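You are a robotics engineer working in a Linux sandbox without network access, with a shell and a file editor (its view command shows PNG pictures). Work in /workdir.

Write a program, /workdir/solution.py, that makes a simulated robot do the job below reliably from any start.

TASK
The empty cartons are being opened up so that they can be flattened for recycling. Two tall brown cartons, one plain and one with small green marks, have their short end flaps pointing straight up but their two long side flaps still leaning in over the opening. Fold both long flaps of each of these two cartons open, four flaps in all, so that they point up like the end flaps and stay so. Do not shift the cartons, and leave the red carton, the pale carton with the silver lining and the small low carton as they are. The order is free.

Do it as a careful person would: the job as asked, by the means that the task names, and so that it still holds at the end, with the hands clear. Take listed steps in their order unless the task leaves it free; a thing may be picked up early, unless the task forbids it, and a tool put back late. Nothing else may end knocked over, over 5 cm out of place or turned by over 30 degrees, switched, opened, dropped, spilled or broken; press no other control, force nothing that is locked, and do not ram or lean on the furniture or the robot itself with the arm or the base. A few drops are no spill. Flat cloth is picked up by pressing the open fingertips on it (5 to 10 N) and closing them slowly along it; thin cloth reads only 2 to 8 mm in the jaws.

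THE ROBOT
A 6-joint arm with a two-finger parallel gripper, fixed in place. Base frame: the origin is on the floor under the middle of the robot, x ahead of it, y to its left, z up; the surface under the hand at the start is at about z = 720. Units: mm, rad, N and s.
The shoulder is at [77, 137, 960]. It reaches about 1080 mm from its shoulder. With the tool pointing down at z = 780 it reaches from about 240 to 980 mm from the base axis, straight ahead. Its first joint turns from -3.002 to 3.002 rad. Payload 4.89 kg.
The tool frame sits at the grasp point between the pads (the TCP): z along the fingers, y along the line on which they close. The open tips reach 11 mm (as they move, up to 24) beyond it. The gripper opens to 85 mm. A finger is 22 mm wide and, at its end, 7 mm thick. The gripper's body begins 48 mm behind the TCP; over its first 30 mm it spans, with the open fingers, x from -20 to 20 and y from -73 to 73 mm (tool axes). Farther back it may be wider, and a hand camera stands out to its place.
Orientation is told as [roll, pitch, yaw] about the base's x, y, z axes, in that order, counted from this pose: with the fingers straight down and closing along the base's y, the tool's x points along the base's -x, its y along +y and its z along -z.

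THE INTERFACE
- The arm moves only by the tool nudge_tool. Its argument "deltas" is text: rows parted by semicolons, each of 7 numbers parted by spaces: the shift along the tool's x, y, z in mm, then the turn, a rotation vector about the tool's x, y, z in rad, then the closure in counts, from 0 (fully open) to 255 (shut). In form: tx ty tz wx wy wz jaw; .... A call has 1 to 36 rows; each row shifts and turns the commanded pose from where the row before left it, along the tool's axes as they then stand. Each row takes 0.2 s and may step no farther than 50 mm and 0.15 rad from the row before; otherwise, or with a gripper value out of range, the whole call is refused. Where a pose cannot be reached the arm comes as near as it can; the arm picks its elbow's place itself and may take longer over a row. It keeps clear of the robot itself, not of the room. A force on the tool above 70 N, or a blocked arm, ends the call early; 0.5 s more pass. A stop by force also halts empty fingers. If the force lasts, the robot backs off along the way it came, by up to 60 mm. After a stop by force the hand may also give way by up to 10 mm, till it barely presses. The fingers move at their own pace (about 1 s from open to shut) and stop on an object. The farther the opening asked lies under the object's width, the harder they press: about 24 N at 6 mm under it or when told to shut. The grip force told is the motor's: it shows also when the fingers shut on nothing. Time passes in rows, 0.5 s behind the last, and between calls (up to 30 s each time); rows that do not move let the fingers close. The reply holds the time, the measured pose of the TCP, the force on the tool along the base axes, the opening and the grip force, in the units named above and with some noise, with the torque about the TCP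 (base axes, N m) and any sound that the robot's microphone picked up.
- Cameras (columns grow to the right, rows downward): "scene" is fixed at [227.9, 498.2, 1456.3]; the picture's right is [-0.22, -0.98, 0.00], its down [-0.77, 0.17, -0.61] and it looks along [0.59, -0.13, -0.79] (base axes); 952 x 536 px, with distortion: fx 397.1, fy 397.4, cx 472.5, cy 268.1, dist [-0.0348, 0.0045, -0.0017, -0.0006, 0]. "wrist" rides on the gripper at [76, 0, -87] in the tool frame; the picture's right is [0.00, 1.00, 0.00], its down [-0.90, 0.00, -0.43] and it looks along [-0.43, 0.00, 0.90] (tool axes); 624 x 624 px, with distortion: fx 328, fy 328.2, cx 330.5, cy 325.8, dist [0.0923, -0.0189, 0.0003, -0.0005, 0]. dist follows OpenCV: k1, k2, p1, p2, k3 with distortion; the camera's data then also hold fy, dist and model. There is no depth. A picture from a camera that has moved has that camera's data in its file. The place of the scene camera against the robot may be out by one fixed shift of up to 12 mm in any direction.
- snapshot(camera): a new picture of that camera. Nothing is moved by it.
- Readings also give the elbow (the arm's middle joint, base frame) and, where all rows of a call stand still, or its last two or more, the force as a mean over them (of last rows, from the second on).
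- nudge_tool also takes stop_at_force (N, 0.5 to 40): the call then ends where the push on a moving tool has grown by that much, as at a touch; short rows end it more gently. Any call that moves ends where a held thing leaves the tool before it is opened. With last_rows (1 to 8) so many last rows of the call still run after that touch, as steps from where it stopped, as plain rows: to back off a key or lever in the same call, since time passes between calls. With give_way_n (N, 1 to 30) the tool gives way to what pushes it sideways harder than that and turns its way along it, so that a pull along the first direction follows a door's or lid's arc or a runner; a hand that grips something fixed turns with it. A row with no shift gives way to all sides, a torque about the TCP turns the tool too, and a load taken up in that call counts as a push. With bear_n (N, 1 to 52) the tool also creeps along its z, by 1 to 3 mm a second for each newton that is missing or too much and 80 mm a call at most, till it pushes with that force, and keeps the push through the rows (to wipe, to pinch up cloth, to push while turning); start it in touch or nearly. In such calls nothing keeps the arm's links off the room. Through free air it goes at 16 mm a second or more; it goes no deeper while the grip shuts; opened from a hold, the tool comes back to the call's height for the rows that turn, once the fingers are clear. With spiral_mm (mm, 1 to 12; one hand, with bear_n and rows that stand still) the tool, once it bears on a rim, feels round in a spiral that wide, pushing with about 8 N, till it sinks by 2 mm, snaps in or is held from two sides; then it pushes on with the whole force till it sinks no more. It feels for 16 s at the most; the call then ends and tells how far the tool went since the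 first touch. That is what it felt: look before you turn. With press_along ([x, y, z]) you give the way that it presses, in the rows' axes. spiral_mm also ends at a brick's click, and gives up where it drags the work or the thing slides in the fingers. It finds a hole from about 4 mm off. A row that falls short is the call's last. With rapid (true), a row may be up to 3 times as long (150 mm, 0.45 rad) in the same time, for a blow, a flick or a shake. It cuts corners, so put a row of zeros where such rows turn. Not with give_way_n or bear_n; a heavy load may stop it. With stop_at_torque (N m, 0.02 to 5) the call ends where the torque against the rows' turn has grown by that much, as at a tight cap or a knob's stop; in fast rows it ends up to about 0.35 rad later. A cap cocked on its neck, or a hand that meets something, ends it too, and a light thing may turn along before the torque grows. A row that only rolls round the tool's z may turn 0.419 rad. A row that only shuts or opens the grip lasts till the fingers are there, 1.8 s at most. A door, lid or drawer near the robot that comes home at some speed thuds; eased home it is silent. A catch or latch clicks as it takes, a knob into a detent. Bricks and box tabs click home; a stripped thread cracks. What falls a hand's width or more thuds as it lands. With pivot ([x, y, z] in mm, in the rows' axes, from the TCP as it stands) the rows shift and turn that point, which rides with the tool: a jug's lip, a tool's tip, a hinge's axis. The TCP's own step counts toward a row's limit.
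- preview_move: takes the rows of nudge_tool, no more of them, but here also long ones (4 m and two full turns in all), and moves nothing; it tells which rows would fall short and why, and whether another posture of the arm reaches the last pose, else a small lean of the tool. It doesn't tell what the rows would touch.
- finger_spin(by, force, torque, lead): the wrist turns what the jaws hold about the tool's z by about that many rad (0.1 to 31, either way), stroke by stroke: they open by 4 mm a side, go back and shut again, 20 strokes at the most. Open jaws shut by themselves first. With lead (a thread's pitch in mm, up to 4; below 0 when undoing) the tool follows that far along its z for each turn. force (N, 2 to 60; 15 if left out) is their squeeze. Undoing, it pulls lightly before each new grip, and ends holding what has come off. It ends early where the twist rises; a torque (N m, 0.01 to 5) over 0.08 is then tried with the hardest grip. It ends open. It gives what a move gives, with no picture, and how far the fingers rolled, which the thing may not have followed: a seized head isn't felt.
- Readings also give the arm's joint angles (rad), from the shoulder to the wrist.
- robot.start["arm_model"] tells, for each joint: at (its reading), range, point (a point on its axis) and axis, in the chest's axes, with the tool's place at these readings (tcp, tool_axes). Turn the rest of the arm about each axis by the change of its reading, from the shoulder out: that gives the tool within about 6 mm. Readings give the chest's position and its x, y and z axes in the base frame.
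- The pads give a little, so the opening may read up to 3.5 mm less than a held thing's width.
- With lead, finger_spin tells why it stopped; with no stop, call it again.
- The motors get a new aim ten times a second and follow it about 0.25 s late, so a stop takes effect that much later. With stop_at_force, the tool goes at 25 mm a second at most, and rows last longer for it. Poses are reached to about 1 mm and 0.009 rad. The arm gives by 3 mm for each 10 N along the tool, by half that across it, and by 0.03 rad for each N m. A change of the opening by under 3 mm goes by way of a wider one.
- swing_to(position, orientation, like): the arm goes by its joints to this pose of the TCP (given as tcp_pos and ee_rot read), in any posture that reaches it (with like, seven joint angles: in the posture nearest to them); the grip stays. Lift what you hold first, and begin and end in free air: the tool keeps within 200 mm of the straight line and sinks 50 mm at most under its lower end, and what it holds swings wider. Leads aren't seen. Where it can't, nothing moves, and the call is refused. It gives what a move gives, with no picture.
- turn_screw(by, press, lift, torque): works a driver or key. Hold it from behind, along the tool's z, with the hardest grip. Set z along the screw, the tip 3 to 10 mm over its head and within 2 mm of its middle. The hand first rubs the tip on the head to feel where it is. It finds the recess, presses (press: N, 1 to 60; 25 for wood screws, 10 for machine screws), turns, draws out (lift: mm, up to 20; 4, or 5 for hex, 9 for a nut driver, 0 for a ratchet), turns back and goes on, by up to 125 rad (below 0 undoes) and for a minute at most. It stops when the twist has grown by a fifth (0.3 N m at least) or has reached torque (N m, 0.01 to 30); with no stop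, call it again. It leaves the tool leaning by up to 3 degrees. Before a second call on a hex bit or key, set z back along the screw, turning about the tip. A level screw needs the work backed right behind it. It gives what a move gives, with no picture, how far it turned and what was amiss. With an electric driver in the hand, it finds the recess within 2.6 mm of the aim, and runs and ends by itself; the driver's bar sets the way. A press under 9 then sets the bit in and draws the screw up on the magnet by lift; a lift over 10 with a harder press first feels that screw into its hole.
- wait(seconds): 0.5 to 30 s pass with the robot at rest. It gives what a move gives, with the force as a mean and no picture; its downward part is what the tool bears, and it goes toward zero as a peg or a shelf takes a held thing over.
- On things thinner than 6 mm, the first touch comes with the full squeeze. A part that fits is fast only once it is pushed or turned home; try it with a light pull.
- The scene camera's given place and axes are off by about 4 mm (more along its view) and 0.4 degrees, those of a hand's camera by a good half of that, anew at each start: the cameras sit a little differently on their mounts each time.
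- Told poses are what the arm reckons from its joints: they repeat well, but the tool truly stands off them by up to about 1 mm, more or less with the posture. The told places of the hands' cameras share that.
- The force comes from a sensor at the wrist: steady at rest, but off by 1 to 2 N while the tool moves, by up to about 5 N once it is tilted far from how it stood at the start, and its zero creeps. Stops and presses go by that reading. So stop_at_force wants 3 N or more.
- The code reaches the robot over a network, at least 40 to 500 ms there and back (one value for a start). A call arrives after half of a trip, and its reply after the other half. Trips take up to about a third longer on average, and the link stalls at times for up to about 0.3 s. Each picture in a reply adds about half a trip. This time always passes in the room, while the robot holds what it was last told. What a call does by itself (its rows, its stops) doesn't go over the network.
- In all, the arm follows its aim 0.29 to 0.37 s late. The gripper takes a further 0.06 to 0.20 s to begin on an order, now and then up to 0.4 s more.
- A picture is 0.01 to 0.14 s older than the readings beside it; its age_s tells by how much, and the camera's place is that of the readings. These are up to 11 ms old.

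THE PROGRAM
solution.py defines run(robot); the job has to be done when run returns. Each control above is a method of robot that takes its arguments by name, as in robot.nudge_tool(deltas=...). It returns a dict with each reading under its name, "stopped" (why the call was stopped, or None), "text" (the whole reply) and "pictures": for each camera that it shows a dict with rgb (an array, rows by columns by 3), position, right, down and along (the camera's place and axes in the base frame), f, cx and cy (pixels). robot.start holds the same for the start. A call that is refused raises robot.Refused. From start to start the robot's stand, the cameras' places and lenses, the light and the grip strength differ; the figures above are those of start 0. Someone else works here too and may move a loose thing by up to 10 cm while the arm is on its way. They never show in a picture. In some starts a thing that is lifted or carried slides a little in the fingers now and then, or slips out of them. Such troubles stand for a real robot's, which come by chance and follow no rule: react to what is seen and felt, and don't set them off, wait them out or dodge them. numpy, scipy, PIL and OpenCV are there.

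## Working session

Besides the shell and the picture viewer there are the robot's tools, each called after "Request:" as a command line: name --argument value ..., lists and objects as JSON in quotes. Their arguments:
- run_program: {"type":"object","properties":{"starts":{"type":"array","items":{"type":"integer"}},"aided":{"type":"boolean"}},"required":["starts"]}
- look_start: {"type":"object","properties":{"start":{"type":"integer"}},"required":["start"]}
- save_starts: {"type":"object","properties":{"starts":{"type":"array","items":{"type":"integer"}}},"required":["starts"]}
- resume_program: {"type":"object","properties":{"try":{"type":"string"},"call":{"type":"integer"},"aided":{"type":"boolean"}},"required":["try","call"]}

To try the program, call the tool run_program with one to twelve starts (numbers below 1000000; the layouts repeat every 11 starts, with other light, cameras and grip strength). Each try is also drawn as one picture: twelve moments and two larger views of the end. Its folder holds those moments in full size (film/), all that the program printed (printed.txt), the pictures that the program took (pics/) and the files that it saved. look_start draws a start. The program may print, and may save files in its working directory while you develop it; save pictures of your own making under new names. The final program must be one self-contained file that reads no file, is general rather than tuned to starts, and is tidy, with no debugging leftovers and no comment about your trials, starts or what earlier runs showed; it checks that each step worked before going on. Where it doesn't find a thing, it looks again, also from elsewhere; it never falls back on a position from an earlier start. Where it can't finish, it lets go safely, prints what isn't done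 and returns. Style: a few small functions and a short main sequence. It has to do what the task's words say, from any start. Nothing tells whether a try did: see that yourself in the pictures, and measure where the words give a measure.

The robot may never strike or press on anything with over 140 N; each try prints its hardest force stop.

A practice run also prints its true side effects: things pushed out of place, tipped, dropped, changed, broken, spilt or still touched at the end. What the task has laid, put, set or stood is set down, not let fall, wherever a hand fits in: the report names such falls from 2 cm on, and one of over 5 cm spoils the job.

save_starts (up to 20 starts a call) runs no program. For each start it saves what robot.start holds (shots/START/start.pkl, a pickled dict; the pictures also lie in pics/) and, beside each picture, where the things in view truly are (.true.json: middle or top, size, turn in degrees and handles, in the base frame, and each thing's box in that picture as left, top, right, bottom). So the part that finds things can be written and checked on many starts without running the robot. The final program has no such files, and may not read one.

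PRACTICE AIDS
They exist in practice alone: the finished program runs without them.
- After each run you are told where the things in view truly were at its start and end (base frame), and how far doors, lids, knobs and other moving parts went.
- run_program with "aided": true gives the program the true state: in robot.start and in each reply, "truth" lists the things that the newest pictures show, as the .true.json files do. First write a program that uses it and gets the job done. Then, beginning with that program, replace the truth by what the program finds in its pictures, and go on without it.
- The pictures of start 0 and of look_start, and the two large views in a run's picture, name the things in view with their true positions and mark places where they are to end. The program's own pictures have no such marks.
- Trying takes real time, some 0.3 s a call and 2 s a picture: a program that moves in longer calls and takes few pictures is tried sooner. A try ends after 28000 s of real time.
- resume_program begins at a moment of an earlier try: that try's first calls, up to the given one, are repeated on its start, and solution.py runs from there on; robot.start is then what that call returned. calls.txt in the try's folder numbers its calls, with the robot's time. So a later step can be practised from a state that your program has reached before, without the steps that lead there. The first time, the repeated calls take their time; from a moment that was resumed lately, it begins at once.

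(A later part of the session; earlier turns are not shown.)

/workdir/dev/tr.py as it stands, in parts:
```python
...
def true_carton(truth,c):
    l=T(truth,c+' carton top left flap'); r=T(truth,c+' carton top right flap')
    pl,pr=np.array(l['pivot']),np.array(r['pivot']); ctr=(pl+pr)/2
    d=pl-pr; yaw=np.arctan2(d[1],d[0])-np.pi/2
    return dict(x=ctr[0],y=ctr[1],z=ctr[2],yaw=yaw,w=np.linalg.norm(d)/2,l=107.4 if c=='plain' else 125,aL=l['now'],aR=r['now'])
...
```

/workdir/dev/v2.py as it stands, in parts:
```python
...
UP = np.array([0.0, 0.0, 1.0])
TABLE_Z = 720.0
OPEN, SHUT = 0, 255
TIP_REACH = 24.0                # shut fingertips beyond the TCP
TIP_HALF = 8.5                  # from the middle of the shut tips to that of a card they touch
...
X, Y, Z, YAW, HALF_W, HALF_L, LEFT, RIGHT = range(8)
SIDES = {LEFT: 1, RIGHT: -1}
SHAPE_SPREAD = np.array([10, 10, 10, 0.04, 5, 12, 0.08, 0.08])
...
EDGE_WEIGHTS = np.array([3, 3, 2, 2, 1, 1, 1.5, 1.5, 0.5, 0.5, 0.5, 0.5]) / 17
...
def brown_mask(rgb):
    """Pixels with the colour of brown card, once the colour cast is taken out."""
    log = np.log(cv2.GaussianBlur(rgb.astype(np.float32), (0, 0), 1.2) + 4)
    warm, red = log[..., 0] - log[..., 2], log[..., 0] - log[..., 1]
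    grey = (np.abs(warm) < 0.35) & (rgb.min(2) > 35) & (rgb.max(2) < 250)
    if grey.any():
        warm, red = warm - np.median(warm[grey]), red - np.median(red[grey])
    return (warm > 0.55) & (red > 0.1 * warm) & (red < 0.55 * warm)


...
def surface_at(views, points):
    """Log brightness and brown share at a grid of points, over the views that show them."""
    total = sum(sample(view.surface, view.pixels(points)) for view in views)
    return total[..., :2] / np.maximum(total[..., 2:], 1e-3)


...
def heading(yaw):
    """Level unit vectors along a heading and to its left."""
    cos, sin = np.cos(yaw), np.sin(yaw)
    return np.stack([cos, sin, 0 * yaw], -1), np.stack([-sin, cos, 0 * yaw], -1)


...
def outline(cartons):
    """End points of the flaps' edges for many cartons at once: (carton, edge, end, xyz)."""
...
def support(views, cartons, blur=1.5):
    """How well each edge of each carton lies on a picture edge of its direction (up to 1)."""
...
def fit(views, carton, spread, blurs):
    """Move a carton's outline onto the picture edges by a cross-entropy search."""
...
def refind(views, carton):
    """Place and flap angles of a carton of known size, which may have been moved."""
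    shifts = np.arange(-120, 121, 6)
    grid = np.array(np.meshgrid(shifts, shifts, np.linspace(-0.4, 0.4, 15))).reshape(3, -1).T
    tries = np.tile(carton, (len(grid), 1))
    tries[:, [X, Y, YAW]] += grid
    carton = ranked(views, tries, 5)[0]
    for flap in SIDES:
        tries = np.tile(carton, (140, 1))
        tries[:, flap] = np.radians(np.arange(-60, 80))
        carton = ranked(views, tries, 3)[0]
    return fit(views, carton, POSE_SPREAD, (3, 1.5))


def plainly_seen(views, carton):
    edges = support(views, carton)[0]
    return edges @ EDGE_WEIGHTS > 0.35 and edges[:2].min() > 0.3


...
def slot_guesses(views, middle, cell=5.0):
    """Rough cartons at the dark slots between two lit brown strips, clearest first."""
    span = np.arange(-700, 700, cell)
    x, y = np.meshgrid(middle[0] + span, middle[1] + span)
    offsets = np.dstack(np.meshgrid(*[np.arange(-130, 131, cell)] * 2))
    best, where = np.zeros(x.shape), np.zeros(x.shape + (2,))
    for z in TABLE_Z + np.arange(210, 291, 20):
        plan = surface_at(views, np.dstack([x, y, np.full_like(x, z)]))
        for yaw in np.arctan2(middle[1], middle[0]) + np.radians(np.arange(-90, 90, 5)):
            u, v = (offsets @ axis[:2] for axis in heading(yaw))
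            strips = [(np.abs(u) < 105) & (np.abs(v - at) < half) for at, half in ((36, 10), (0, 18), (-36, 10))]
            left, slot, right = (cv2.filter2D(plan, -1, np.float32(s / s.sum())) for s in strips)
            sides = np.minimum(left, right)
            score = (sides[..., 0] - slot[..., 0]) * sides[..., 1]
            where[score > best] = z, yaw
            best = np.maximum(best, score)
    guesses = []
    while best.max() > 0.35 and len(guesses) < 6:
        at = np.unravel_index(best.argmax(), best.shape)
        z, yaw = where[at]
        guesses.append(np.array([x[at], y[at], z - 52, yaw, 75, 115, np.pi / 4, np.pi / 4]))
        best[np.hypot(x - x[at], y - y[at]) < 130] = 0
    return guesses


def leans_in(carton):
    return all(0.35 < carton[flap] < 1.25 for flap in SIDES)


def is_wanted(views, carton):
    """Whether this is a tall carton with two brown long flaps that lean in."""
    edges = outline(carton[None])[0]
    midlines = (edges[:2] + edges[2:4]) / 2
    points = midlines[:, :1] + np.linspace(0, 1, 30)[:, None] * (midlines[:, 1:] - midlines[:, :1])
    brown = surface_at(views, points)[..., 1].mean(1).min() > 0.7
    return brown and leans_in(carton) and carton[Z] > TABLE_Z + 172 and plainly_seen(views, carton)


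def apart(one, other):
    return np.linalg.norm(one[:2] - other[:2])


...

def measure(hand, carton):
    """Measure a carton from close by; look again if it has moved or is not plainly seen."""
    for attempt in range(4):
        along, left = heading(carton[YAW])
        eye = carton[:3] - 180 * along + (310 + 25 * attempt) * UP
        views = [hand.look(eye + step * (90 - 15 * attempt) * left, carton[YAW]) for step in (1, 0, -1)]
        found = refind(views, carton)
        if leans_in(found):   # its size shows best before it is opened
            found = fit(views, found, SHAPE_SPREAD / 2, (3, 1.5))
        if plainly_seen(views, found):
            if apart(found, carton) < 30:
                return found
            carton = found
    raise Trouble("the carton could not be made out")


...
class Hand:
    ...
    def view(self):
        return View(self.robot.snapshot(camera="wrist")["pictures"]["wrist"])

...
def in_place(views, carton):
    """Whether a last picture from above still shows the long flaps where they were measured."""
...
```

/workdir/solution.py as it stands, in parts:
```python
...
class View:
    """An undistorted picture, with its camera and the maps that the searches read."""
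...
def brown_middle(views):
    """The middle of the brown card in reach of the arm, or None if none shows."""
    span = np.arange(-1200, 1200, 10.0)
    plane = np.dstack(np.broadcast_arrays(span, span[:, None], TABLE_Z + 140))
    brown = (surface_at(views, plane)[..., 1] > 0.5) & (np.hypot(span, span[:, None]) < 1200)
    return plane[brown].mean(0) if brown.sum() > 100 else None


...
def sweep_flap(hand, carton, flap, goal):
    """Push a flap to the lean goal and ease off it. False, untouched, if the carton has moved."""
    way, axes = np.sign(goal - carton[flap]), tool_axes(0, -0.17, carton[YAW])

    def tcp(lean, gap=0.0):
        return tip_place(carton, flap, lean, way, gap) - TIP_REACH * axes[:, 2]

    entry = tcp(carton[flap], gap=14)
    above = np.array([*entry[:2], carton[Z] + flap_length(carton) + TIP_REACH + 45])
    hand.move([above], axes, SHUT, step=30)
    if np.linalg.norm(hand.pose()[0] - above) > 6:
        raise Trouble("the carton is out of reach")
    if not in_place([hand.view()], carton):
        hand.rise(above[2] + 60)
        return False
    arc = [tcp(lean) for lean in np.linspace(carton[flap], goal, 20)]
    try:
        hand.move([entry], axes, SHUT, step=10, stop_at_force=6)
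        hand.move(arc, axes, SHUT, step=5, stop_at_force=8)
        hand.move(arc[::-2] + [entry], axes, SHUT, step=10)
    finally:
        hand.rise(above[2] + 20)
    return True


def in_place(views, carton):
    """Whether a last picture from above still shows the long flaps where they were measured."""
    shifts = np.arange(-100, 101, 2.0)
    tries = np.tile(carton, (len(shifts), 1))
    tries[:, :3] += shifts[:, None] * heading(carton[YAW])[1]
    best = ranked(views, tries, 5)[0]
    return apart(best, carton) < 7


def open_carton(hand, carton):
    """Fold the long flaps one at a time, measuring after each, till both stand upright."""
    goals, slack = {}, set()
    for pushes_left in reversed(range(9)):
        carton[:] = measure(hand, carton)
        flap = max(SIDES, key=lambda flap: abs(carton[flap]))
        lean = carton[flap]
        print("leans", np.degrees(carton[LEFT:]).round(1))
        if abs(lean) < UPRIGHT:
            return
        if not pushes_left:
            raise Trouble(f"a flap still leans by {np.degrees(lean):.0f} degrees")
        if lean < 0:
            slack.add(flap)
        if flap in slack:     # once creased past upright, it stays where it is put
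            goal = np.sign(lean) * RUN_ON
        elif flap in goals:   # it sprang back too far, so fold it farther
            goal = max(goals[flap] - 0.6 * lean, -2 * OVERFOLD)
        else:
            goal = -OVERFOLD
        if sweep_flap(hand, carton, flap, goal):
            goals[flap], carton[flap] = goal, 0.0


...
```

Request:
save_starts --starts '[120,121,122,123,124,125,126,127,128,129,130,131,132,133,134,135,136,137,138,139]'

```text
shots/120: start.pkl, pics/000_scene.true.json, pics/000_wrist.true.json
shots/121: start.pkl, pics/000_scene.true.json, pics/000_wrist.true.json
shots/122: start.pkl, pics/000_scene.true.json, pics/000_wrist.true.json
shots/123: start.pkl, pics/000_scene.true.json, pics/000_wrist.true.json
shots/124: start.pkl, pics/000_scene.true.json, pics/000_wrist.true.json
shots/125: start.pkl, pics/000_scene.true.json, pics/000_wrist.true.json
shots/126: start.pkl, pics/000_scene.true.json, pics/000_wrist.true.json
shots/127: start.pkl, pics/000_scene.true.json, pics/000_wrist.true.json
shots/128: start.pkl, pics/000_scene.true.json, pics/000_wrist.true.json
shots/129: start.pkl, pics/000_scene.true.json, pics/000_wrist.true.json
shots/130: start.pkl, pics/000_scene.true.json, pics/000_wrist.true.json
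shots/131: start.pkl, pics/000_scene.true.json, pics/000_wrist.true.json
shots/132: start.pkl, pics/000_scene.true.json, pics/000_wrist.true.json
shots/133: start.pkl, pics/000_scene.true.json, pics/000_wrist.true.json
shots/134: start.pkl, pics/000_scene.true.json, pics/000_wrist.true.json
shots/135: start.pkl, pics/000_scene.true.json, pics/000_wrist.true.json
shots/136: start.pkl, pics/000_scene.true.json, pics/000_wrist.true.json
shots/137: start.pkl, pics/000_scene.true.json, pics/000_wrist.true.json
shots/138: start.pkl, pics/000_scene.true.json, pics/000_wrist.true.json
shots/139: start.pkl, pics/000_scene.true.json, pics/000_wrist.true.json
```

```bash
cd /workdir; cat > dev/t5.py <<'EOF'
import sys, glob, json; sys.path.insert(0,'.')
import solution as S; from solution import *; import tr, pickle
np.set_printoptions(precision=2, suppress=True, linewidth=200)
def warm(rgb):
    log = np.log(cv2.GaussianBlur(rgb.astype(np.float32), (0, 0), 1.2) + 4)
    w, r = log[..., 0] - log[..., 2], log[..., 0] - log[..., 1]
    grey = (np.abs(w) < 0.35) & (rgb.min(2) > 35) & (rgb.max(2) < 250)
    return w-np.median(w[grey]), r-np.median(r[grey]), np.median(w[grey])
rows=[]; stands=set()
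for d in sorted(glob.glob('shots/*'),key=lambda s:int(s[6:])):
    s=pickle.load(open(d+'/start.pkl','rb')); truth=json.load(open(d+'/pics/000_scene.true.json'))['things']
    g,p=(tr.true_carton(truth,k) for k in ('green-marked','plain')); stands.add((round(p['x']/5)*5,round(p['y']/5)*5,p['z'],g['aL'],g['aR'],p['aL'],p['aR']))
    pic=s['pictures']['scene']; w,r,cast=warm(pic['rgb']); wp=s['pictures']['wrist']['rgb']
    mid=np.array([g['x']+p['x'],g['y']+p['y']])/2; out=[]
    for th in (0.55,0.5,0.45):
        S.brown_mask=lambda rgb:(lambda w,r,_:(w>th)&(r>.1*w)&(r<.55*w))(*warm(rgb))
        m=brown_middle([View(pic)]); out+=[np.degrees(np.arctan2(m[1],m[0])-np.arctan2(mid[1],mid[0])),np.hypot(*m[:2])-np.hypot(*mid)]
    rows.append([int(d[6:]),np.median(w[w>.5]),cast,warm(wp)[2],wp.mean(),*out,*s['tcp_pos']])
rows=np.array(rows); print(stands); print(rows.min(0)); print(np.median(rows,0)); print(rows.max(0))
print('dark',rows[np.argsort(rows[:,4])[:4],0],'bright',rows[np.argsort(-rows[:,4])[:4],0],'cast',rows[np.argsort(rows[:,3])[[0,1,-2,-1]],0],'lowsat',rows[np.argsort(rows[:,1])[:4],0], 'az',rows[np.argsort(rows[:,5])[[0,1,-2,-1]],0])
EOF
python3 dev/t5.py
```

```text
{(810, 395, np.float64(911.0), 45.0, 45.0, 45.0, 45.0), (775, 430, np.float64(911.0), 45.0, 45.0, 45.0, 45.0), (740, 395, np.float64(911.0), 45.0, 45.0, 45.0, 45.0)}
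[   0.      0.55   -0.28   -0.14   63.41  -16.44  -28.97  -15.69 -128.04  -15.73 -134.18   57.    -68.8  1114.5 ]
[ 109.5     0.72   -0.05    0.02   79.18   -2.3    16.17   -1.62   11.46   -1.41    9.07  423.    297.9  1162.35]
[ 139.      0.82    0.1     0.2   117.86    9.32   53.35    9.54   53.31    9.49   52.32  605.6   556.1  1217.8 ]
dark [  8.  18. 118. 102.] bright [109. 113. 125. 100.] cast [  8. 110. 125. 137.] lowsat [120.   9. 131. 119.] az [112.   7. 117.   4.]
```

```bash
cd /workdir; python3 - <<'EOF'
s=open('dev/v2.py').read()
def rep(a,b):
    global s
    assert s.count(a)==1,a
    s=s.replace(a,b)
rep("return (warm > 0.55) & (red","return (warm > 0.5) & (red")
rep('''TABLE_Z = 720.0
''','''TABLE_Z = 720.0
TALL = 172.0                    # a tall carton's opening is higher than this over the table
''')
rep('''    tries = np.tile(carton, (len(grid), 1))
    tries[:, [X, Y, YAW]] += grid
''','''    grid = grid[np.hypot(grid[:, 0], grid[:, 1]) <= 120]
    tries = np.tile(carton, (len(grid), 1))
    tries[:, [X, Y, YAW]] += grid
''')
rep('''def plainly_seen(views, carton):
    edges = support(views, carton)[0]
    return edges @ EDGE_WEIGHTS > 0.35 and edges[:2].min() > 0.3
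''','''def is_tall_carton(views, carton):
    """Whether the pictures bear the outline out, with both long flaps' tops, at a tall carton's height."""
    edges = support(views, carton)[0]
    return edges @ EDGE_WEIGHTS > 0.35 and edges[:2].min() > 0.3 and carton[Z] > TABLE_Z + TALL


def leans_in(carton):
    return all(0.35 < carton[flap] < 1.25 for flap in SIDES)
''')
rep('''    edges = outline(carton[None])[0]
    midlines = (edges[:2] + edges[2:4]) / 2
    points = midlines[:, :1] + np.linspace(0, 1, 30)[:, None] * (midlines[:, 1:] - midlines[:, :1])
    brown = surface_at(views, points)[..., 1].mean(1).min() > 0.7
    return brown and leaning and carton[Z] > TABLE_Z + 172 and plainly_seen(views, carton)
'''.replace('leaning','leans_in(carton)') if 0 else s[s.index('    edges = outline(carton[None])[0]'):s.index('\n\ndef apart')],
'''    edges = outline(carton[None])[0]
    lines = np.linspace(edges[:2], edges[2:4], 5)[1:-1]
    faces = np.linspace(lines[:, :, 0], lines[:, :, 1], 30).reshape(-1, 2, 3)
    brown = surface_at(views, faces)[..., 1].mean(0).min() > 0.65
    return brown and leans_in(carton) and is_tall_carton(views, carton)
''')
rep("        if plainly_seen(views, found):","        if is_tall_carton(views, found):")
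rep('''def measure(hand, carton, size_too=False):''','def measure(hand, carton):')
rep('''        if size_too:
''','''        if leans_in(found):   # its size shows best before it is opened
''') if 'size_too' in s else None
rep("best.max() > 0.35 and","best.max() > 0.5 and")
open('solution.py','w').write(s)
EOF
grep -n "size_too\|def leans_in\|def measure" solution.py dev/v2.py
```

```text
solution.py:205:def leans_in(carton):
solution.py:243:def measure(hand, carton):
dev/v2.py:205:def leans_in(carton):
dev/v2.py:243:def measure(hand, carton):Traceback (most recent call last):
  File "<stdin>", line 42, in <module>
  File "<stdin>", line 4, in rep
AssertionError: def measure(hand, carton, size_too=False):
```

```bash
cd /workdir; python3 - <<'EOF'
s=open('dev/v2.py').read()
def rep(a,b):
    global s
    assert s.count(a)==1,a
    s=s.replace(a,b)
rep("return (warm > 0.55) & (red","return (warm > 0.5) & (red")
rep('''TABLE_Z = 720.0
''','''TABLE_Z = 720.0
TALL = 172.0                    # a tall carton's opening is higher than this over the table
''')
rep('''    tries = np.tile(carton, (len(grid), 1))
''','''    grid = grid[np.hypot(grid[:, 0], grid[:, 1]) <= 120]
    tries = np.tile(carton, (len(grid), 1))
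''')
rep('''def plainly_seen(views, carton):
    edges = support(views, carton)[0]
    return edges @ EDGE_WEIGHTS > 0.35 and edges[:2].min() > 0.3
''','''def is_tall_carton(views, carton):
    """Whether the pictures bear the outline out, both long flaps included, and it stands tall."""
    edges = support(views, carton)[0]
    return edges @ EDGE_WEIGHTS > 0.35 and edges[:2].min() > 0.3 and carton[Z] > TABLE_Z + TALL
''')
rep(s[s.index('    edges = outline(carton[None])[0]'):s.index('\n\ndef apart')],
'''    edges = outline(carton[None])[0]
    lines = np.linspace(edges[:2], edges[2:4], 5)[1:-1]
    faces = np.linspace(lines[:, :, 0], lines[:, :, 1], 30).reshape(-1, 2, 3)
    brown = surface_at(views, faces)[..., 1].mean(0).min() > 0.65
    return brown and leans_in(carton) and is_tall_carton(views, carton)
''')
rep("        if plainly_seen(views, found):","        if is_tall_carton(views, found):")
rep("best.max() > 0.35 and","best.max() > 0.5 and")
open('solution.py','w').write(s)
EOF
cat > dev/t6.py <<'EOF'
# perception under harsher cameras than those seen
import sys, glob, json; sys.path.insert(0,'.')
from solution import *; import tr, pickle
np.set_printoptions(precision=2, suppress=True, linewidth=200)
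rng=np.random.default_rng(0)
def spoil(pic,gain,cast,blur,noise,sat):
    im=pic['rgb'].astype(np.float32); im=im.mean(2,keepdims=True)+sat*(im-im.mean(2,keepdims=True))
    im=im*gain*np.float32([1+cast,1,1-cast])
    if blur: im=cv2.GaussianBlur(im,(0,0),blur)
    return View(dict(pic,rgb=np.clip(im+rng.normal(0,noise,im.shape),0,255).astype(np.uint8)))
for f in sorted(glob.glob('runs/004*/log.pkl'))[1::2]:
  log=pickle.load(open(f,'rb'))
  for args in [(1,0,0,0,1),(.55,0,0,2,1),(1.7,0,0,0,1),(1,.12,0,0,1),(1,-.12,0,0,1),(1,0,1.5,0,1),(1,0,0,6,1),(1,0,0,0,.85),(1,0,0,0,1.3),(.7,.06,1.2,4,.95)]:
    V=lambda tag:([spoil(e['pic'],*args) for e in log if e['tag']==tag],[e['truth'] for e in log if e['tag']==tag][0])
    views,truth=V('survey'); mid=brown_middle(views); cs=[]; out=''
    for g in slot_guesses(views,mid):
        near = sorted(views, key=lambda view: abs((view.eye - g[:3]) @ heading(g[YAW])[1]))[:3]
        c=fit(near,g,SHAPE_SPREAD,(5,3,1.5))
        if is_wanted(near,c) and all(apart(c,o)>130 for o in cs): cs.append(c)
    for k in ('green-marked','plain'):
        m=tr.true_carton(truth,k); ok=[c for c in cs if np.hypot(c[0]-m['x'],c[1]-m['y'])<20]
        if not ok: out+=' MISS '+k; continue
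        views,t=V(k+' before'); c=fit(views,refind(views,ok[0]),SHAPE_SPREAD/2,(3,1.5)); s0=support(views,c)[0]@EDGE_WEIGHTS
        h=in_place(V(k+' hover')[0],c)
        views,t=V(k+' after'); c[LEFT:]=0; c=refind(views,c); s=support(views,c)[0]; m=tr.true_carton(t,k)
        out+=f" | {s0:.2f} {h} {s@EDGE_WEIGHTS:.2f} {s[:2].min():.2f} {(np.degrees(c[LEFT:])-[m['aL'],m['aR']]).round(1)}"
    print(args,len(cs),out,flush=True)
EOF
python3 dev/t6.py
```

```text
(1, 0, 0, 0, 1) 2  | 0.72 True 0.57 0.63 [-0.9 -0.4] | 0.71 True 0.60 0.58 [-0.2  0.1]
(0.55, 0, 0, 2, 1) 2  | 0.62 True 0.46 0.52 [-0.5 -0.6] | 0.63 True 0.49 0.48 [-0.1  0.4]
(1.7, 0, 0, 0, 1) 2  | 0.73 True 0.58 0.64 [-0.9 -0.4] | 0.72 True 0.61 0.58 [-0.2  0.1]
(1, 0.12, 0, 0, 1) 2  | 0.72 True 0.57 0.63 [-1.  -0.4] | 0.71 True 0.60 0.58 [-0.2  0.2]
(1, -0.12, 0, 0, 1) 2  | 0.72 True 0.57 0.63 [-0.9 -0.4] | 0.71 True 0.60 0.57 [-0.2  0.1]
(1, 0, 1.5, 0, 1) 2  | 0.74 True 0.59 0.64 [-0.7 -0.7] | 0.76 True 0.63 0.62 [-0.7 -1.4]
(1, 0, 0, 6, 1) 2  | 0.54 True 0.39 0.43 [-0.6 -0.4] | 0.56 True 0.41 0.39 [0.1 0.4]
(1, 0, 0, 0, 0.85) 2  | 0.71 True 0.57 0.63 [-1.  -0.4] | 0.71 True 0.60 0.57 [-0.2  0.2]
(1, 0, 0, 0, 1.3) 2  | 0.72 True 0.58 0.64 [-0.9 -0.4] | 0.72 True 0.61 0.59 [-0.2 -0.1]
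(0.7, 0.06, 1.2, 4, 0.95) 2  | 0.53 True 0.37 0.42 [-0.5 -0.4] | 0.56 True 0.39 0.37 [-0.3  1.3]
(1, 0, 0, 0, 1) 2  | 0.74 True 0.60 0.56 [ 1.2 -1.8] | 0.73 True 0.61 0.64 [ 3.5 -1.1]
(0.55, 0, 0, 2, 1) 2  | 0.66 True 0.49 0.46 [ 1.2 -1.9] | 0.65 True 0.51 0.56 [ 3.7 -1.2]
(1.7, 0, 0, 0, 1) 2  | 0.75 True 0.62 0.57 [ 1.3 -1.8] | 0.73 True 0.62 0.65 [ 3.5 -1.2]
(1, 0.12, 0, 0, 1) 2  | 0.74 True 0.60 0.56 [ 1.2 -1.8] | 0.73 True 0.61 0.64 [ 3.5 -1.2]
(1, -0.12, 0, 0, 1) 2  | 0.74 True 0.60 0.56 [ 1.2 -1.8] | 0.73 True 0.61 0.64 [ 3.5 -1.1]
(1, 0, 1.5, 0, 1) 2  | 0.77 True 0.63 0.60 [ 1.3 -2.5] | 0.77 True 0.66 0.70 [ 3.6 -1.8]
(1, 0, 0, 6, 1) 2  | 0.58 True 0.40 0.38 [ 1.2 -1.9] | 0.59 True 0.44 0.48 [ 4.1 -1.4]
(1, 0, 0, 0, 0.85) 2  | 0.74 True 0.60 0.55 [ 1.3 -1.8] | 0.72 True 0.61 0.64 [ 3.5 -1.1]
(1, 0, 0, 0, 1.3) 2  | 0.75 True 0.61 0.57 [ 1.1 -1.8] | 0.73 True 0.62 0.64 [ 3.4 -1.2]
(0.7, 0.06, 1.2, 4, 0.95) 2  | 0.58 True 0.39 0.36 [ 1.6 -2.2] | 0.60 True 0.44 0.50 [ 4.2 -1.6]
```

```bash
cd /workdir; python3 - <<'EOF'
s=open('solution.py').read()
def rep(a,b):
    global s
    assert s.count(a)==1,a
    s=s.replace(a,b)
rep(s[s.index('def in_place'):s.index('def open_carton')],'')
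rep('''def is_tall_carton(''','''def in_place(view, carton):
    """Whether a picture from just above shows the carton where it was measured."""
    grid = np.array(np.meshgrid(np.arange(-100, 101, 5), np.arange(-100, 101, 2))).reshape(2, -1).T
    tries = np.tile(carton, (len(grid), 1))
    tries[:, :3] += grid @ np.array(heading(carton[YAW]))
    along, across = np.abs(grid[np.argmax(support([view], tries, 5) @ EDGE_WEIGHTS)])
    return along < 45 and across < 7


def is_tall_carton(''')
rep("in_place([hand.view()], carton)","in_place(hand.view(), carton)")
rep("> 0.35 and edges[:2].min() > 0.3 and","> 0.3 and edges[:2].min() > 0.25 and")
open('solution.py','w').write(s)
EOF
cat > dev/t7.py <<'EOF'
import sys, glob, json; sys.path.insert(0,'.')
from solution import *; import tr, pickle
def arg(view,carton):
    grid = np.array(np.meshgrid(np.arange(-100, 101, 5), np.arange(-100, 101, 2))).reshape(2, -1).T
    tries = np.tile(carton, (len(grid), 1)); tries[:, :3] += grid @ np.array(heading(carton[YAW]))
    s=support([view], tries, 5) @ EDGE_WEIGHTS
    return grid[np.argmax(s)], s.max().round(2), s[np.abs(grid[:,0])>=45].max().round(2), s[np.abs(grid[:,1])>=7].max().round(2)
for f in sorted(glob.glob('runs/004*/log.pkl')):
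    log=pickle.load(open(f,'rb'))
    for k in ('green-marked','plain'):
        es=[e for e in log if e['tag']==k+' before']; views=[View(e['pic']) for e in es]; m=tr.true_carton(es[0]['truth'],k)
        c=fit(views,np.array([m['x'],m['y'],m['z'],m['yaw'],m['w'],m['l'],.8,.8]),SHAPE_SPREAD/2,(3,1.5))
        print(k,arg(View([e for e in log if e['tag']==k+' hover'][0]['pic']),c))
EOF
python3 dev/t7.py
```

```text
green-marked (array([-25,   0]), np.float64(0.34), np.float64(0.3), np.float64(0.21))
plain (array([5, 0]), np.float64(0.38), np.float64(0.26), np.float64(0.21))
green-marked (array([-25,   0]), np.float64(0.32), np.float64(0.28), np.float64(0.2))
plain (array([0, 0]), np.float64(0.37), np.float64(0.27), np.float64(0.2))
green-marked (array([10,  0]), np.float64(0.29), np.float64(0.26), np.float64(0.2))
plain (array([0, 0]), np.float64(0.34), np.float64(0.22), np.float64(0.18))
green-marked (array([-5,  0]), np.float64(0.31), np.float64(0.29), np.float64(0.21))
plain (array([0, 0]), np.float64(0.35), np.float64(0.23), np.float64(0.19))
```

```bash
cd /workdir && cat -n solution.py
```

```text
     1	"""Fold the long flaps of the two tall brown cartons upright.
     2	
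     3	The wrist camera finds each carton by the dark slot between its leaning flaps and
     4	measures it by fitting a wire outline to the edges in several pictures. The shut
     5	fingertips dip behind a flap and sweep it along its own arc, past upright by as much
     6	as the card springs back. Each fold is measured afterwards and corrected if need be.
     7	Units are mm and rad, in the base frame.
     8	"""
     9	import cv2
    10	import numpy as np
    11	from scipy.spatial.transform import Rotation
    12	
    13	UP = np.array([0.0, 0.0, 1.0])
    14	TABLE_Z = 720.0
    15	TALL = 172.0                    # a tall carton's opening is higher than this over the table
    16	OPEN, SHUT = 0, 255
    17	TIP_REACH = 24.0                # shut fingertips beyond the TCP
    18	TIP_HALF = 8.5                  # from the middle of the shut tips to that of a card they touch
    19	DIP = 18.0                      # how far the tips reach under a flap's edge
    20	OVERFOLD = np.radians(22)       # folded card springs back by about this much
    21	RUN_ON = np.radians(4)          # a slack flap ends this far ahead of the tips' aim
    22	UPRIGHT = np.radians(7)         # a flap that leans less than this is done
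    23	
    24	# A carton is a vector: the middle of its opening, the heading of its long sides, its
    25	# half width and half length, and how far its two long flaps lean in from upright.
    26	X, Y, Z, YAW, HALF_W, HALF_L, LEFT, RIGHT = range(8)
    27	SIDES = {LEFT: 1, RIGHT: -1}
    28	SHAPE_SPREAD = np.array([10, 10, 10, 0.04, 5, 12, 0.08, 0.08])
    29	POSE_SPREAD = np.array([4, 4, 0, 0.02, 0, 0, 0.05, 0.05])
    30	# Long flaps' tops, hinges and far ends, then the end flaps' tops and sides.
    31	EDGE_WEIGHTS = np.array([3, 3, 2, 2, 1, 1, 1.5, 1.5, 0.5, 0.5, 0.5, 0.5]) / 17
    32	
    33	
    34	class Trouble(Exception):
    35	    """A step could not be done."""
    36	
    37	
    38	# ---------------------------------------------------------------- pictures
    39	
    40	def brown_mask(rgb):
    41	    """Pixels with the colour of brown card, once the colour cast is taken out."""
    42	    log = np.log(cv2.GaussianBlur(rgb.astype(np.float32), (0, 0), 1.2) + 4)
    43	    warm, red = log[..., 0] - log[..., 2], log[..., 0] - log[..., 1]
    44	    grey = (np.abs(warm) < 0.35) & (rgb.min(2) > 35) & (rgb.max(2) < 250)
    45	    if grey.any():
    46	        warm, red = warm - np.median(warm[grey]), red - np.median(red[grey])
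    47	    return (warm > 0.5) & (red > 0.1 * warm) & (red < 0.55 * warm)
    48	
    49	
    50	def edge_field(smooth):
    51	    """Each pixel's edge strength (0 to 1), as a vector at twice the gradient's angle."""
    52	    root = np.sqrt(smooth + 8)
    53	    slope = cv2.Sobel(root, -1, 1, 0) + 1j * cv2.Sobel(root, -1, 0, 1)
    54	    energy = (np.abs(slope) ** 2).sum(2)
    55	    field = (slope ** 2).sum(2) / (energy + 12 * np.median(energy) + 1e-3)
    56	    return np.dstack([field.real, field.imag]).astype(np.float32)
    57	
    58	
    59	class View:
    60	    """An undistorted picture, with its camera and the maps that the searches read."""
    61	
    62	    def __init__(self, pic):
    63	        lens = np.array([[pic["f"], 0, pic["cx"]], [0, pic.get("fy", pic["f"]), pic["cy"]], [0, 0, 1]])
    64	        rgb = cv2.undistort(np.ascontiguousarray(pic["rgb"]), lens, np.array(pic.get("dist", [0.0] * 5)))
    65	        smooth = cv2.GaussianBlur(rgb.astype(np.float32), (0, 0), 1.0)
    66	        light, field = np.log(smooth.mean(2) + 8), edge_field(smooth)
    67	        self.eye = np.array(pic["position"], float)
    68	        self.matrix = lens @ np.array([pic["right"], pic["down"], pic["along"]])
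    69	        self.surface = np.dstack([light, brown_mask(rgb), np.ones_like(light)])
    70	        self.edges = {blur: cv2.GaussianBlur(field, (0, 0), blur) for blur in (5, 3, 1.5)}
    71	
    72	    def pixels(self, points):
    73	        q = (points - self.eye) @ self.matrix.T
    74	        return (q[..., :2] / np.maximum(q[..., 2:], 1)).astype(np.float32)
    75	
    76	
    77	def sample(image, pixels):
    78	    return cv2.remap(image, pixels, None, cv2.INTER_LINEAR)
    79	
    80	
    81	def surface_at(views, points):
    82	    """Log brightness and brown share at a grid of points, over the views that show them."""
    83	    total = sum(sample(view.surface, view.pixels(points)) for view in views)
    84	    return total[..., :2] / np.maximum(total[..., 2:], 1e-3)
    85	
    86	
    87	# ---------------------------------------------------------------- the carton's outline
    88	
    89	def heading(yaw):
    90	    """Level unit vectors along a heading and to its left."""
    91	    cos, sin = np.cos(yaw), np.sin(yaw)
    92	    return np.stack([cos, sin, 0 * yaw], -1), np.stack([-sin, cos, 0 * yaw], -1)
    93	
    94	
    95	def flap_length(carton):
    96	    """The flaps of a slotted carton are cut to meet in the middle."""
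    97	    return carton[HALF_W] - 1.5
    98	
    99	
   100	def outline(cartons):
   101	    """End points of the flaps' edges for many cartons at once: (carton, edge, end, xyz)."""
   102	    c = cartons.T[..., None]
   103	    middle, (along, left) = cartons[:, :3], heading(cartons[:, YAW])
   104	
   105	    def on_long_flap(flap, u, out):
   106	        skin = 2.0 * np.clip(c[flap] / 0.5, -1, 1)   # a leaning flap shows its upper face
   107	        across = c[HALF_W] + skin - out * flap_length(c) * np.sin(c[flap])
   108	        return (middle + u * c[HALF_L] * along + SIDES[flap] * across * left
   109	                + out * flap_length(c) * np.cos(c[flap]) * UP)
   110	
   111	    def on_end_flap(end, v, out):
   112	        return middle + end * c[HALF_L] * along + v * (c[HALF_W] - 5) * left + out * flap_length(c) * UP
   113	
   114	    edges = []
   115	    for a, b in (((-0.6, 1), (0.9, 1)), ((-0.4, 0), (0.9, 0)), ((0.95, 0.1), (0.95, 0.85))):
   116	        edges += [(on_long_flap(flap, *a), on_long_flap(flap, *b)) for flap in SIDES]
   117	    for a, b in (((-0.9, 1), (0.9, 1)), ((1, 0.2), (1, 0.9)), ((-1, 0.2), (-1, 0.9))):
   118	        edges += [(on_end_flap(end, *a), on_end_flap(end, *b)) for end in (-1, 1)]
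   119	    return np.array(edges).transpose(2, 0, 1, 3)
   120	
   121	
   122	def support(views, cartons, blur=1.5):
   123	    """How well each edge of each carton lies on a picture edge of its direction (up to 1)."""
   124	    ends, total = outline(np.atleast_2d(cartons)), 0
   125	    steps = np.linspace(0, 1, 12, dtype=np.float32)[:, None]
   126	    for view in views:
   127	        px = view.pixels(ends)
   128	        span = px[:, :, 1] - px[:, :, 0]
   129	        points = px[:, :, :1] + steps * span[:, :, None]
   130	        seen = sample(view.edges[blur], points.reshape(len(ends), -1, 2)).reshape(points.shape).mean(2)
   131	        twice = 2 * np.arctan2(span[..., 1], span[..., 0])
   132	        total = total - seen[..., 0] * np.cos(twice) - seen[..., 1] * np.sin(twice)
   133	    return total / len(views)
   134	
   135	
   136	def ranked(views, cartons, blur):
   137	    """The cartons, best fitting first."""
   138	    return cartons[np.argsort(-support(views, cartons, blur) @ EDGE_WEIGHTS)]
   139	
   140	
   141	def fit(views, carton, spread, blurs):
   142	    """Move a carton's outline onto the picture edges by a cross-entropy search."""
   143	    rng, cov = np.random.default_rng(0), np.diag(spread ** 2)
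   144	    for blur in np.repeat(blurs, 8):
   145	        tries = rng.multivariate_normal(carton, cov + np.diag((0.02 * spread) ** 2), 600)
   146	        best = ranked(views, tries, blur)[:60]
   147	        cov = 0.4 * cov + 0.6 * (best - carton).T @ (best - carton) / len(best)
   148	        carton = best.mean(0)
   149	    return carton
   150	
   151	
   152	def refind(views, carton):
   153	    """Place and flap angles of a carton of known size, which may have been moved."""
   154	    shifts = np.arange(-120, 121, 6)
   155	    grid = np.array(np.meshgrid(shifts, shifts, np.linspace(-0.4, 0.4, 15))).reshape(3, -1).T
   156	    grid = grid[np.hypot(grid[:, 0], grid[:, 1]) <= 120]
   157	    tries = np.tile(carton, (len(grid), 1))
   158	    tries[:, [X, Y, YAW]] += grid
   159	    carton = ranked(views, tries, 5)[0]
   160	    for flap in SIDES:
   161	        tries = np.tile(carton, (140, 1))
   162	        tries[:, flap] = np.radians(np.arange(-60, 80))
   163	        carton = ranked(views, tries, 3)[0]
   164	    return fit(views, carton, POSE_SPREAD, (3, 1.5))
   165	
   166	
   167	def in_place(view, carton):
   168	    """Whether a picture from just above shows the carton where it was measured."""
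   169	    grid = np.array(np.meshgrid(np.arange(-100, 101, 5), np.arange(-100, 101, 2))).reshape(2, -1).T
   170	    tries = np.tile(carton, (len(grid), 1))
   171	    tries[:, :3] += grid @ np.array(heading(carton[YAW]))
   172	    along, across = np.abs(grid[np.argmax(support([view], tries, 5) @ EDGE_WEIGHTS)])
   173	    return along < 45 and across < 7
   174	
   175	
   176	def is_tall_carton(views, carton):
   177	    """Whether the pictures bear the outline out, both long flaps included, and it stands tall."""
   178	    edges = support(views, carton)[0]
   179	    return edges @ EDGE_WEIGHTS > 0.3 and edges[:2].min() > 0.25 and carton[Z] > TABLE_Z + TALL
   180	
   181	
   182	# ---------------------------------------------------------------- finding the cartons
   183	
   184	def brown_middle(views):
   185	    """The middle of the brown card in reach of the arm, or None if none shows."""
   186	    span = np.arange(-1200, 1200, 10.0)
   187	    plane = np.dstack(np.broadcast_arrays(span, span[:, None], TABLE_Z + 140))
   188	    brown = (surface_at(views, plane)[..., 1] > 0.5) & (np.hypot(span, span[:, None]) < 1200)
   189	    return plane[brown].mean(0) if brown.sum() > 100 else None
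   190	
   191	
   192	def slot_guesses(views, middle, cell=5.0):
   193	    """Rough cartons at the dark slots between two lit brown strips, clearest first."""
   194	    span = np.arange(-700, 700, cell)
   195	    x, y = np.meshgrid(middle[0] + span, middle[1] + span)
   196	    offsets = np.dstack(np.meshgrid(*[np.arange(-130, 131, cell)] * 2))
   197	    best, where = np.zeros(x.shape), np.zeros(x.shape + (2,))
   198	    for z in TABLE_Z + np.arange(210, 291, 20):
   199	        plan = surface_at(views, np.dstack([x, y, np.full_like(x, z)]))
   200	        for yaw in np.arctan2(middle[1], middle[0]) + np.radians(np.arange(-90, 90, 5)):
   201	            u, v = (offsets @ axis[:2] for axis in heading(yaw))
   202	            strips = [(np.abs(u) < 105) & (np.abs(v - at) < half) for at, half in ((36, 10), (0, 18), (-36, 10))]
   203	            left, slot, right = (cv2.filter2D(plan, -1, np.float32(s / s.sum())) for s in strips)
   204	            sides = np.minimum(left, right)
   205	            score = (sides[..., 0] - slot[..., 0]) * sides[..., 1]
   206	            where[score > best] = z, yaw
   207	            best = np.maximum(best, score)
   208	    guesses = []
   209	    while best.max() > 0.5 and len(guesses) < 6:
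   210	        at = np.unravel_index(best.argmax(), best.shape)
   211	        z, yaw = where[at]
   212	        guesses.append(np.array([x[at], y[at], z - 52, yaw, 75, 115, np.pi / 4, np.pi / 4]))
   213	        best[np.hypot(x - x[at], y - y[at]) < 130] = 0
   214	    return guesses
   215	
   216	
   217	def leans_in(carton):
   218	    return all(0.35 < carton[flap] < 1.25 for flap in SIDES)
   219	
   220	
   221	def is_wanted(views, carton):
   222	    """Whether this is a tall carton with two brown long flaps that lean in."""
   223	    edges = outline(carton[None])[0]
   224	    lines = np.linspace(edges[:2], edges[2:4], 5)[1:-1]
   225	    faces = np.linspace(lines[:, :, 0], lines[:, :, 1], 30).reshape(-1, 2, 3)
   226	    brown = surface_at(views, faces)[..., 1].mean(0).min() > 0.65
   227	    return brown and leans_in(carton) and is_tall_carton(views, carton)
   228	
   229	
   230	def apart(one, other):
   231	    return np.linalg.norm(one[:2] - other[:2])
   232	
   233	
   234	def find_cartons(hand):
   235	    """Survey the brown card from an arc of places, and from others if a carton is missing."""
   236	    views, cartons = [View(hand.robot.start["pictures"]["scene"])], []
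   237	    for height, turns in ((660, (-0.44, -0.22, 0, 0.22, 0.44)), (600, (0.55, 0.33, 0.11, -0.11, -0.33, -0.55)),
   238	                          (700, (-0.8, -0.5, -0.25, 0, 0.25, 0.5, 0.8))):
   239	        middle = brown_middle(views)
   240	        if middle is None:
   241	            middle = 800 * hand.start_way
   242	        bearing, radius = np.arctan2(middle[1], middle[0]), np.clip(np.hypot(*middle[:2]) - 280, 400, 600)
   243	        views = [hand.look(radius * heading(bearing + turn)[0] + (TABLE_Z + height) * UP, bearing + turn / 2)
   244	                 for turn in turns]
   245	        for guess in slot_guesses(views, middle):
   246	            near = sorted(views, key=lambda view: abs((view.eye - guess[:3]) @ heading(guess[YAW])[1]))[:3]
   247	            carton = fit(near, guess, SHAPE_SPREAD, (5, 3, 1.5))
   248	            if is_wanted(near, carton) and all(apart(carton, other) > 130 for other in cartons):
   249	                cartons.append(carton)
   250	        if len(cartons) >= 2:
   251	            break
   252	    return cartons[:2]
   253	
   254	
   255	def measure(hand, carton):
   256	    """Measure a carton from close by; look again if it has moved or is not plainly seen."""
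   257	    for attempt in range(4):
   258	        along, left = heading(carton[YAW])
   259	        eye = carton[:3] - 180 * along + (310 + 25 * attempt) * UP
   260	        views = [hand.look(eye + step * (90 - 15 * attempt) * left, carton[YAW]) for step in (1, 0, -1)]
   261	        found = refind(views, carton)
   262	        if leans_in(found):   # its size shows best before it is opened
   263	            found = fit(views, found, SHAPE_SPREAD / 2, (3, 1.5))
   264	        if is_tall_carton(views, found):
   265	            if apart(found, carton) < 30:
   266	                return found
   267	            carton = found
   268	    raise Trouble("the carton could not be made out")
   269	
   270	
   271	# ---------------------------------------------------------------- the hand
   272	
   273	def tool_axes(roll, pitch, yaw):
   274	    return Rotation.from_euler("xyz", [roll, pitch, yaw]).as_matrix() @ np.diag([-1.0, 1.0, -1.0])
   275	
   276	
   277	class Hand:
   278	    """Moves the tool through points in the base frame and takes wrist pictures."""
   279	
   280	    def __init__(self, robot):
   281	        self.robot, self.reading = robot, robot.start
   282	        place, axes = self.pose()
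   283	        self.camera = axes.T @ (np.array(robot.start["pictures"]["wrist"]["position"]) - place)
   284	        self.start_way = heading(np.arctan2(place[1], place[0]))[0]
   285	
   286	    def pose(self):
   287	        return np.array(self.reading["tcp_pos"], float), tool_axes(*self.reading["ee_rot"])
   288	
   289	    def move(self, points, axes, jaw, step=40.0, **guard):
   290	        """Go through the points in rows of at most step mm, turning to axes on the way to the first."""
   291	        (place, now), rows = self.pose(), []
   292	        for point in points:
   293	            turn = Rotation.from_matrix(now.T @ axes).as_rotvec()
   294	            count = int(max(np.linalg.norm(point - place) / step, np.linalg.norm(turn) / 0.12)) + 1
   295	            for _ in range(count):
   296	                rows.append([*(now.T @ (point - place) / count), *(turn / count)])
   297	                now = now @ Rotation.from_rotvec(turn / count).as_matrix()
   298	            place = point
   299	        rows = [" ".join(f"{value:.4f}" for value in row) + f" {jaw}" for row in rows + [[0] * 6] * 2]
   300	        for first in range(0, len(rows), 36):
   301	            self.reading = self.robot.nudge_tool(deltas="; ".join(rows[first:first + 36]), **guard)
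   302	            if self.reading["stopped"]:
   303	                raise Trouble(f"a move was stopped: {self.reading['stopped']}")
   304	
   305	    def view(self):
   306	        return View(self.robot.snapshot(camera="wrist")["pictures"]["wrist"])
   307	
   308	    def look(self, eye, yaw):
   309	        """A picture from this place, looking ahead and down, clear of the open fingers."""
   310	        axes = tool_axes(0, -0.35, yaw)
   311	        self.move([eye - axes @ self.camera], axes, OPEN)
   312	        return self.view()
   313	
   314	    def rise(self, height):
   315	        place, axes = self.pose()
   316	        if place[2] < height:
   317	            self.move([np.array([*place[:2], height])], axes, SHUT, step=15)
   318	
   319	
   320	# ---------------------------------------------------------------- folding
   321	
   322	def tip_place(carton, flap, lean, way, gap=0.0):
   323	    """Where the fingertips are when they push a flap at this lean inward (way 1) or outward (-1)."""
   324	    height = flap_length(carton) * np.cos(lean) - DIP
   325	    overhangs = lean * way < 0   # then its edge rides on the finger, else the tip is on its face
   326	    inward = flap_length(carton) * np.sin(lean) if overhangs else height * np.tan(lean)
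   327	    across = carton[HALF_W] - inward + way * (TIP_HALF + gap)
   328	    return carton[:3] + SIDES[flap] * across * heading(carton[YAW])[1] + height * UP
   329	
   330	
   331	def sweep_flap(hand, carton, flap, goal):
   332	    """Push a flap to the lean goal and ease off it. False, untouched, if the carton has moved."""
   333	    way, axes = np.sign(goal - carton[flap]), tool_axes(0, -0.17, carton[YAW])
   334	
   335	    def tcp(lean, gap=0.0):
   336	        return tip_place(carton, flap, lean, way, gap) - TIP_REACH * axes[:, 2]
   337	
   338	    entry = tcp(carton[flap], gap=14)
   339	    above = np.array([*entry[:2], carton[Z] + flap_length(carton) + TIP_REACH + 45])
   340	    hand.move([above], axes, SHUT, step=30)
   341	    if np.linalg.norm(hand.pose()[0] - above) > 6:
   342	        raise Trouble("the carton is out of reach")
   343	    if not in_place(hand.view(), carton):
   344	        hand.rise(above[2] + 60)
   345	        return False
   346	    arc = [tcp(lean) for lean in np.linspace(carton[flap], goal, 20)]
   347	    try:
   348	        hand.move([entry], axes, SHUT, step=10, stop_at_force=6)
   349	        hand.move(arc, axes, SHUT, step=5, stop_at_force=8)
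   350	        hand.move(arc[::-2] + [entry], axes, SHUT, step=10)
   351	    finally:
   352	        hand.rise(above[2] + 20)
   353	    return True
   354	
   355	
   356	def open_carton(hand, carton):
   357	    """Fold the long flaps one at a time, measuring after each, till both stand upright."""
   358	    goals, slack = {}, set()
   359	    for pushes_left in reversed(range(9)):
   360	        carton[:] = measure(hand, carton)
   361	        flap = max(SIDES, key=lambda flap: abs(carton[flap]))
   362	        lean = carton[flap]
   363	        print("leans", np.degrees(carton[LEFT:]).round(1))
   364	        if abs(lean) < UPRIGHT:
   365	            return
   366	        if not pushes_left:
   367	            raise Trouble(f"a flap still leans by {np.degrees(lean):.0f} degrees")
   368	        if lean < 0:
   369	            slack.add(flap)
   370	        if flap in slack:     # once creased past upright, it stays where it is put
   371	            goal = np.sign(lean) * RUN_ON
   372	        elif flap in goals:   # it sprang back too far, so fold it farther
   373	            goal = max(goals[flap] - 0.6 * lean, -2 * OVERFOLD)
   374	        else:
   375	            goal = -OVERFOLD
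   376	        if sweep_flap(hand, carton, flap, goal):
   377	            goals[flap], carton[flap] = goal, 0.0
   378	
   379	
   380	def run(robot):
   381	    hand, cartons, faults = Hand(robot), [], {}
   382	    try:
   383	        cartons = find_cartons(hand)
   384	    except (Trouble, robot.Refused) as trouble:
   385	        print(f"The search for the cartons broke off: {trouble}")
   386	    for _ in range(2):   # the second round checks that the flaps stayed up, and takes up what failed
   387	        for number, carton in enumerate(cartons):
   388	            try:
   389	                open_carton(hand, carton)
   390	                faults.pop(number, None)
   391	            except (Trouble, robot.Refused) as trouble:
   392	                faults[number] = trouble
   393	    for number, trouble in faults.items():
   394	        print(f"Not done: the carton at {cartons[number][:2].round()}: {trouble}")
   395	    if len(cartons) < 2:
   396	        print(f"Not done: {2 - len(cartons)} of the two cartons could not be found.")
   397	    elif not faults:
   398	        print("All four long flaps stand upright.")
```

```bash
cd /workdir && cat dev/t7.py; ls runs dev; cat dev/sumr.py
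```

```text
import sys, glob, json; sys.path.insert(0,'.')
from solution import *; import tr, pickle
def arg(view,carton):
    grid = np.array(np.meshgrid(np.arange(-100, 101, 5), np.arange(-100, 101, 2))).reshape(2, -1).T
    tries = np.tile(carton, (len(grid), 1)); tries[:, :3] += grid @ np.array(heading(carton[YAW]))
    s=support([view], tries, 5) @ EDGE_WEIGHTS
    return grid[np.argmax(s)], s.max().round(2), s[np.abs(grid[:,0])>=45].max().round(2), s[np.abs(grid[:,1])>=7].max().round(2)
for f in sorted(glob.glob('runs/004*/log.pkl')):
    log=pickle.load(open(f,'rb'))
    for k in ('green-marked','plain'):
        es=[e for e in log if e['tag']==k+' before']; views=[View(e['pic']) for e in es]; m=tr.true_carton(es[0]['truth'],k)
        c=fit(views,np.array([m['x'],m['y'],m['z'],m['yaw'],m['w'],m['l'],.8,.8]),SHAPE_SPREAD/2,(3,1.5))
        print(k,arg(View([e for e in log if e['tag']==k+' hover'][0]['pic']),c))
dev:
base.py
c1.py
mont.py
o1.py
per.py
sumr.py
t1.py
t2.py
t3.py
t4.py
t5.py
t6.py
t7.py
tr.py
v1.py
v2.py

runs:
002_start0
003_start0
004_start1
004_start2
004_start3
004_start4
005_start20
005_start21
005_start22
006_start12
007_start13
007_start14
import sys,glob
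for f in sorted(glob.glob(sys.argv[1]+'/printed.txt')): print(f); print(open(f).read())
```

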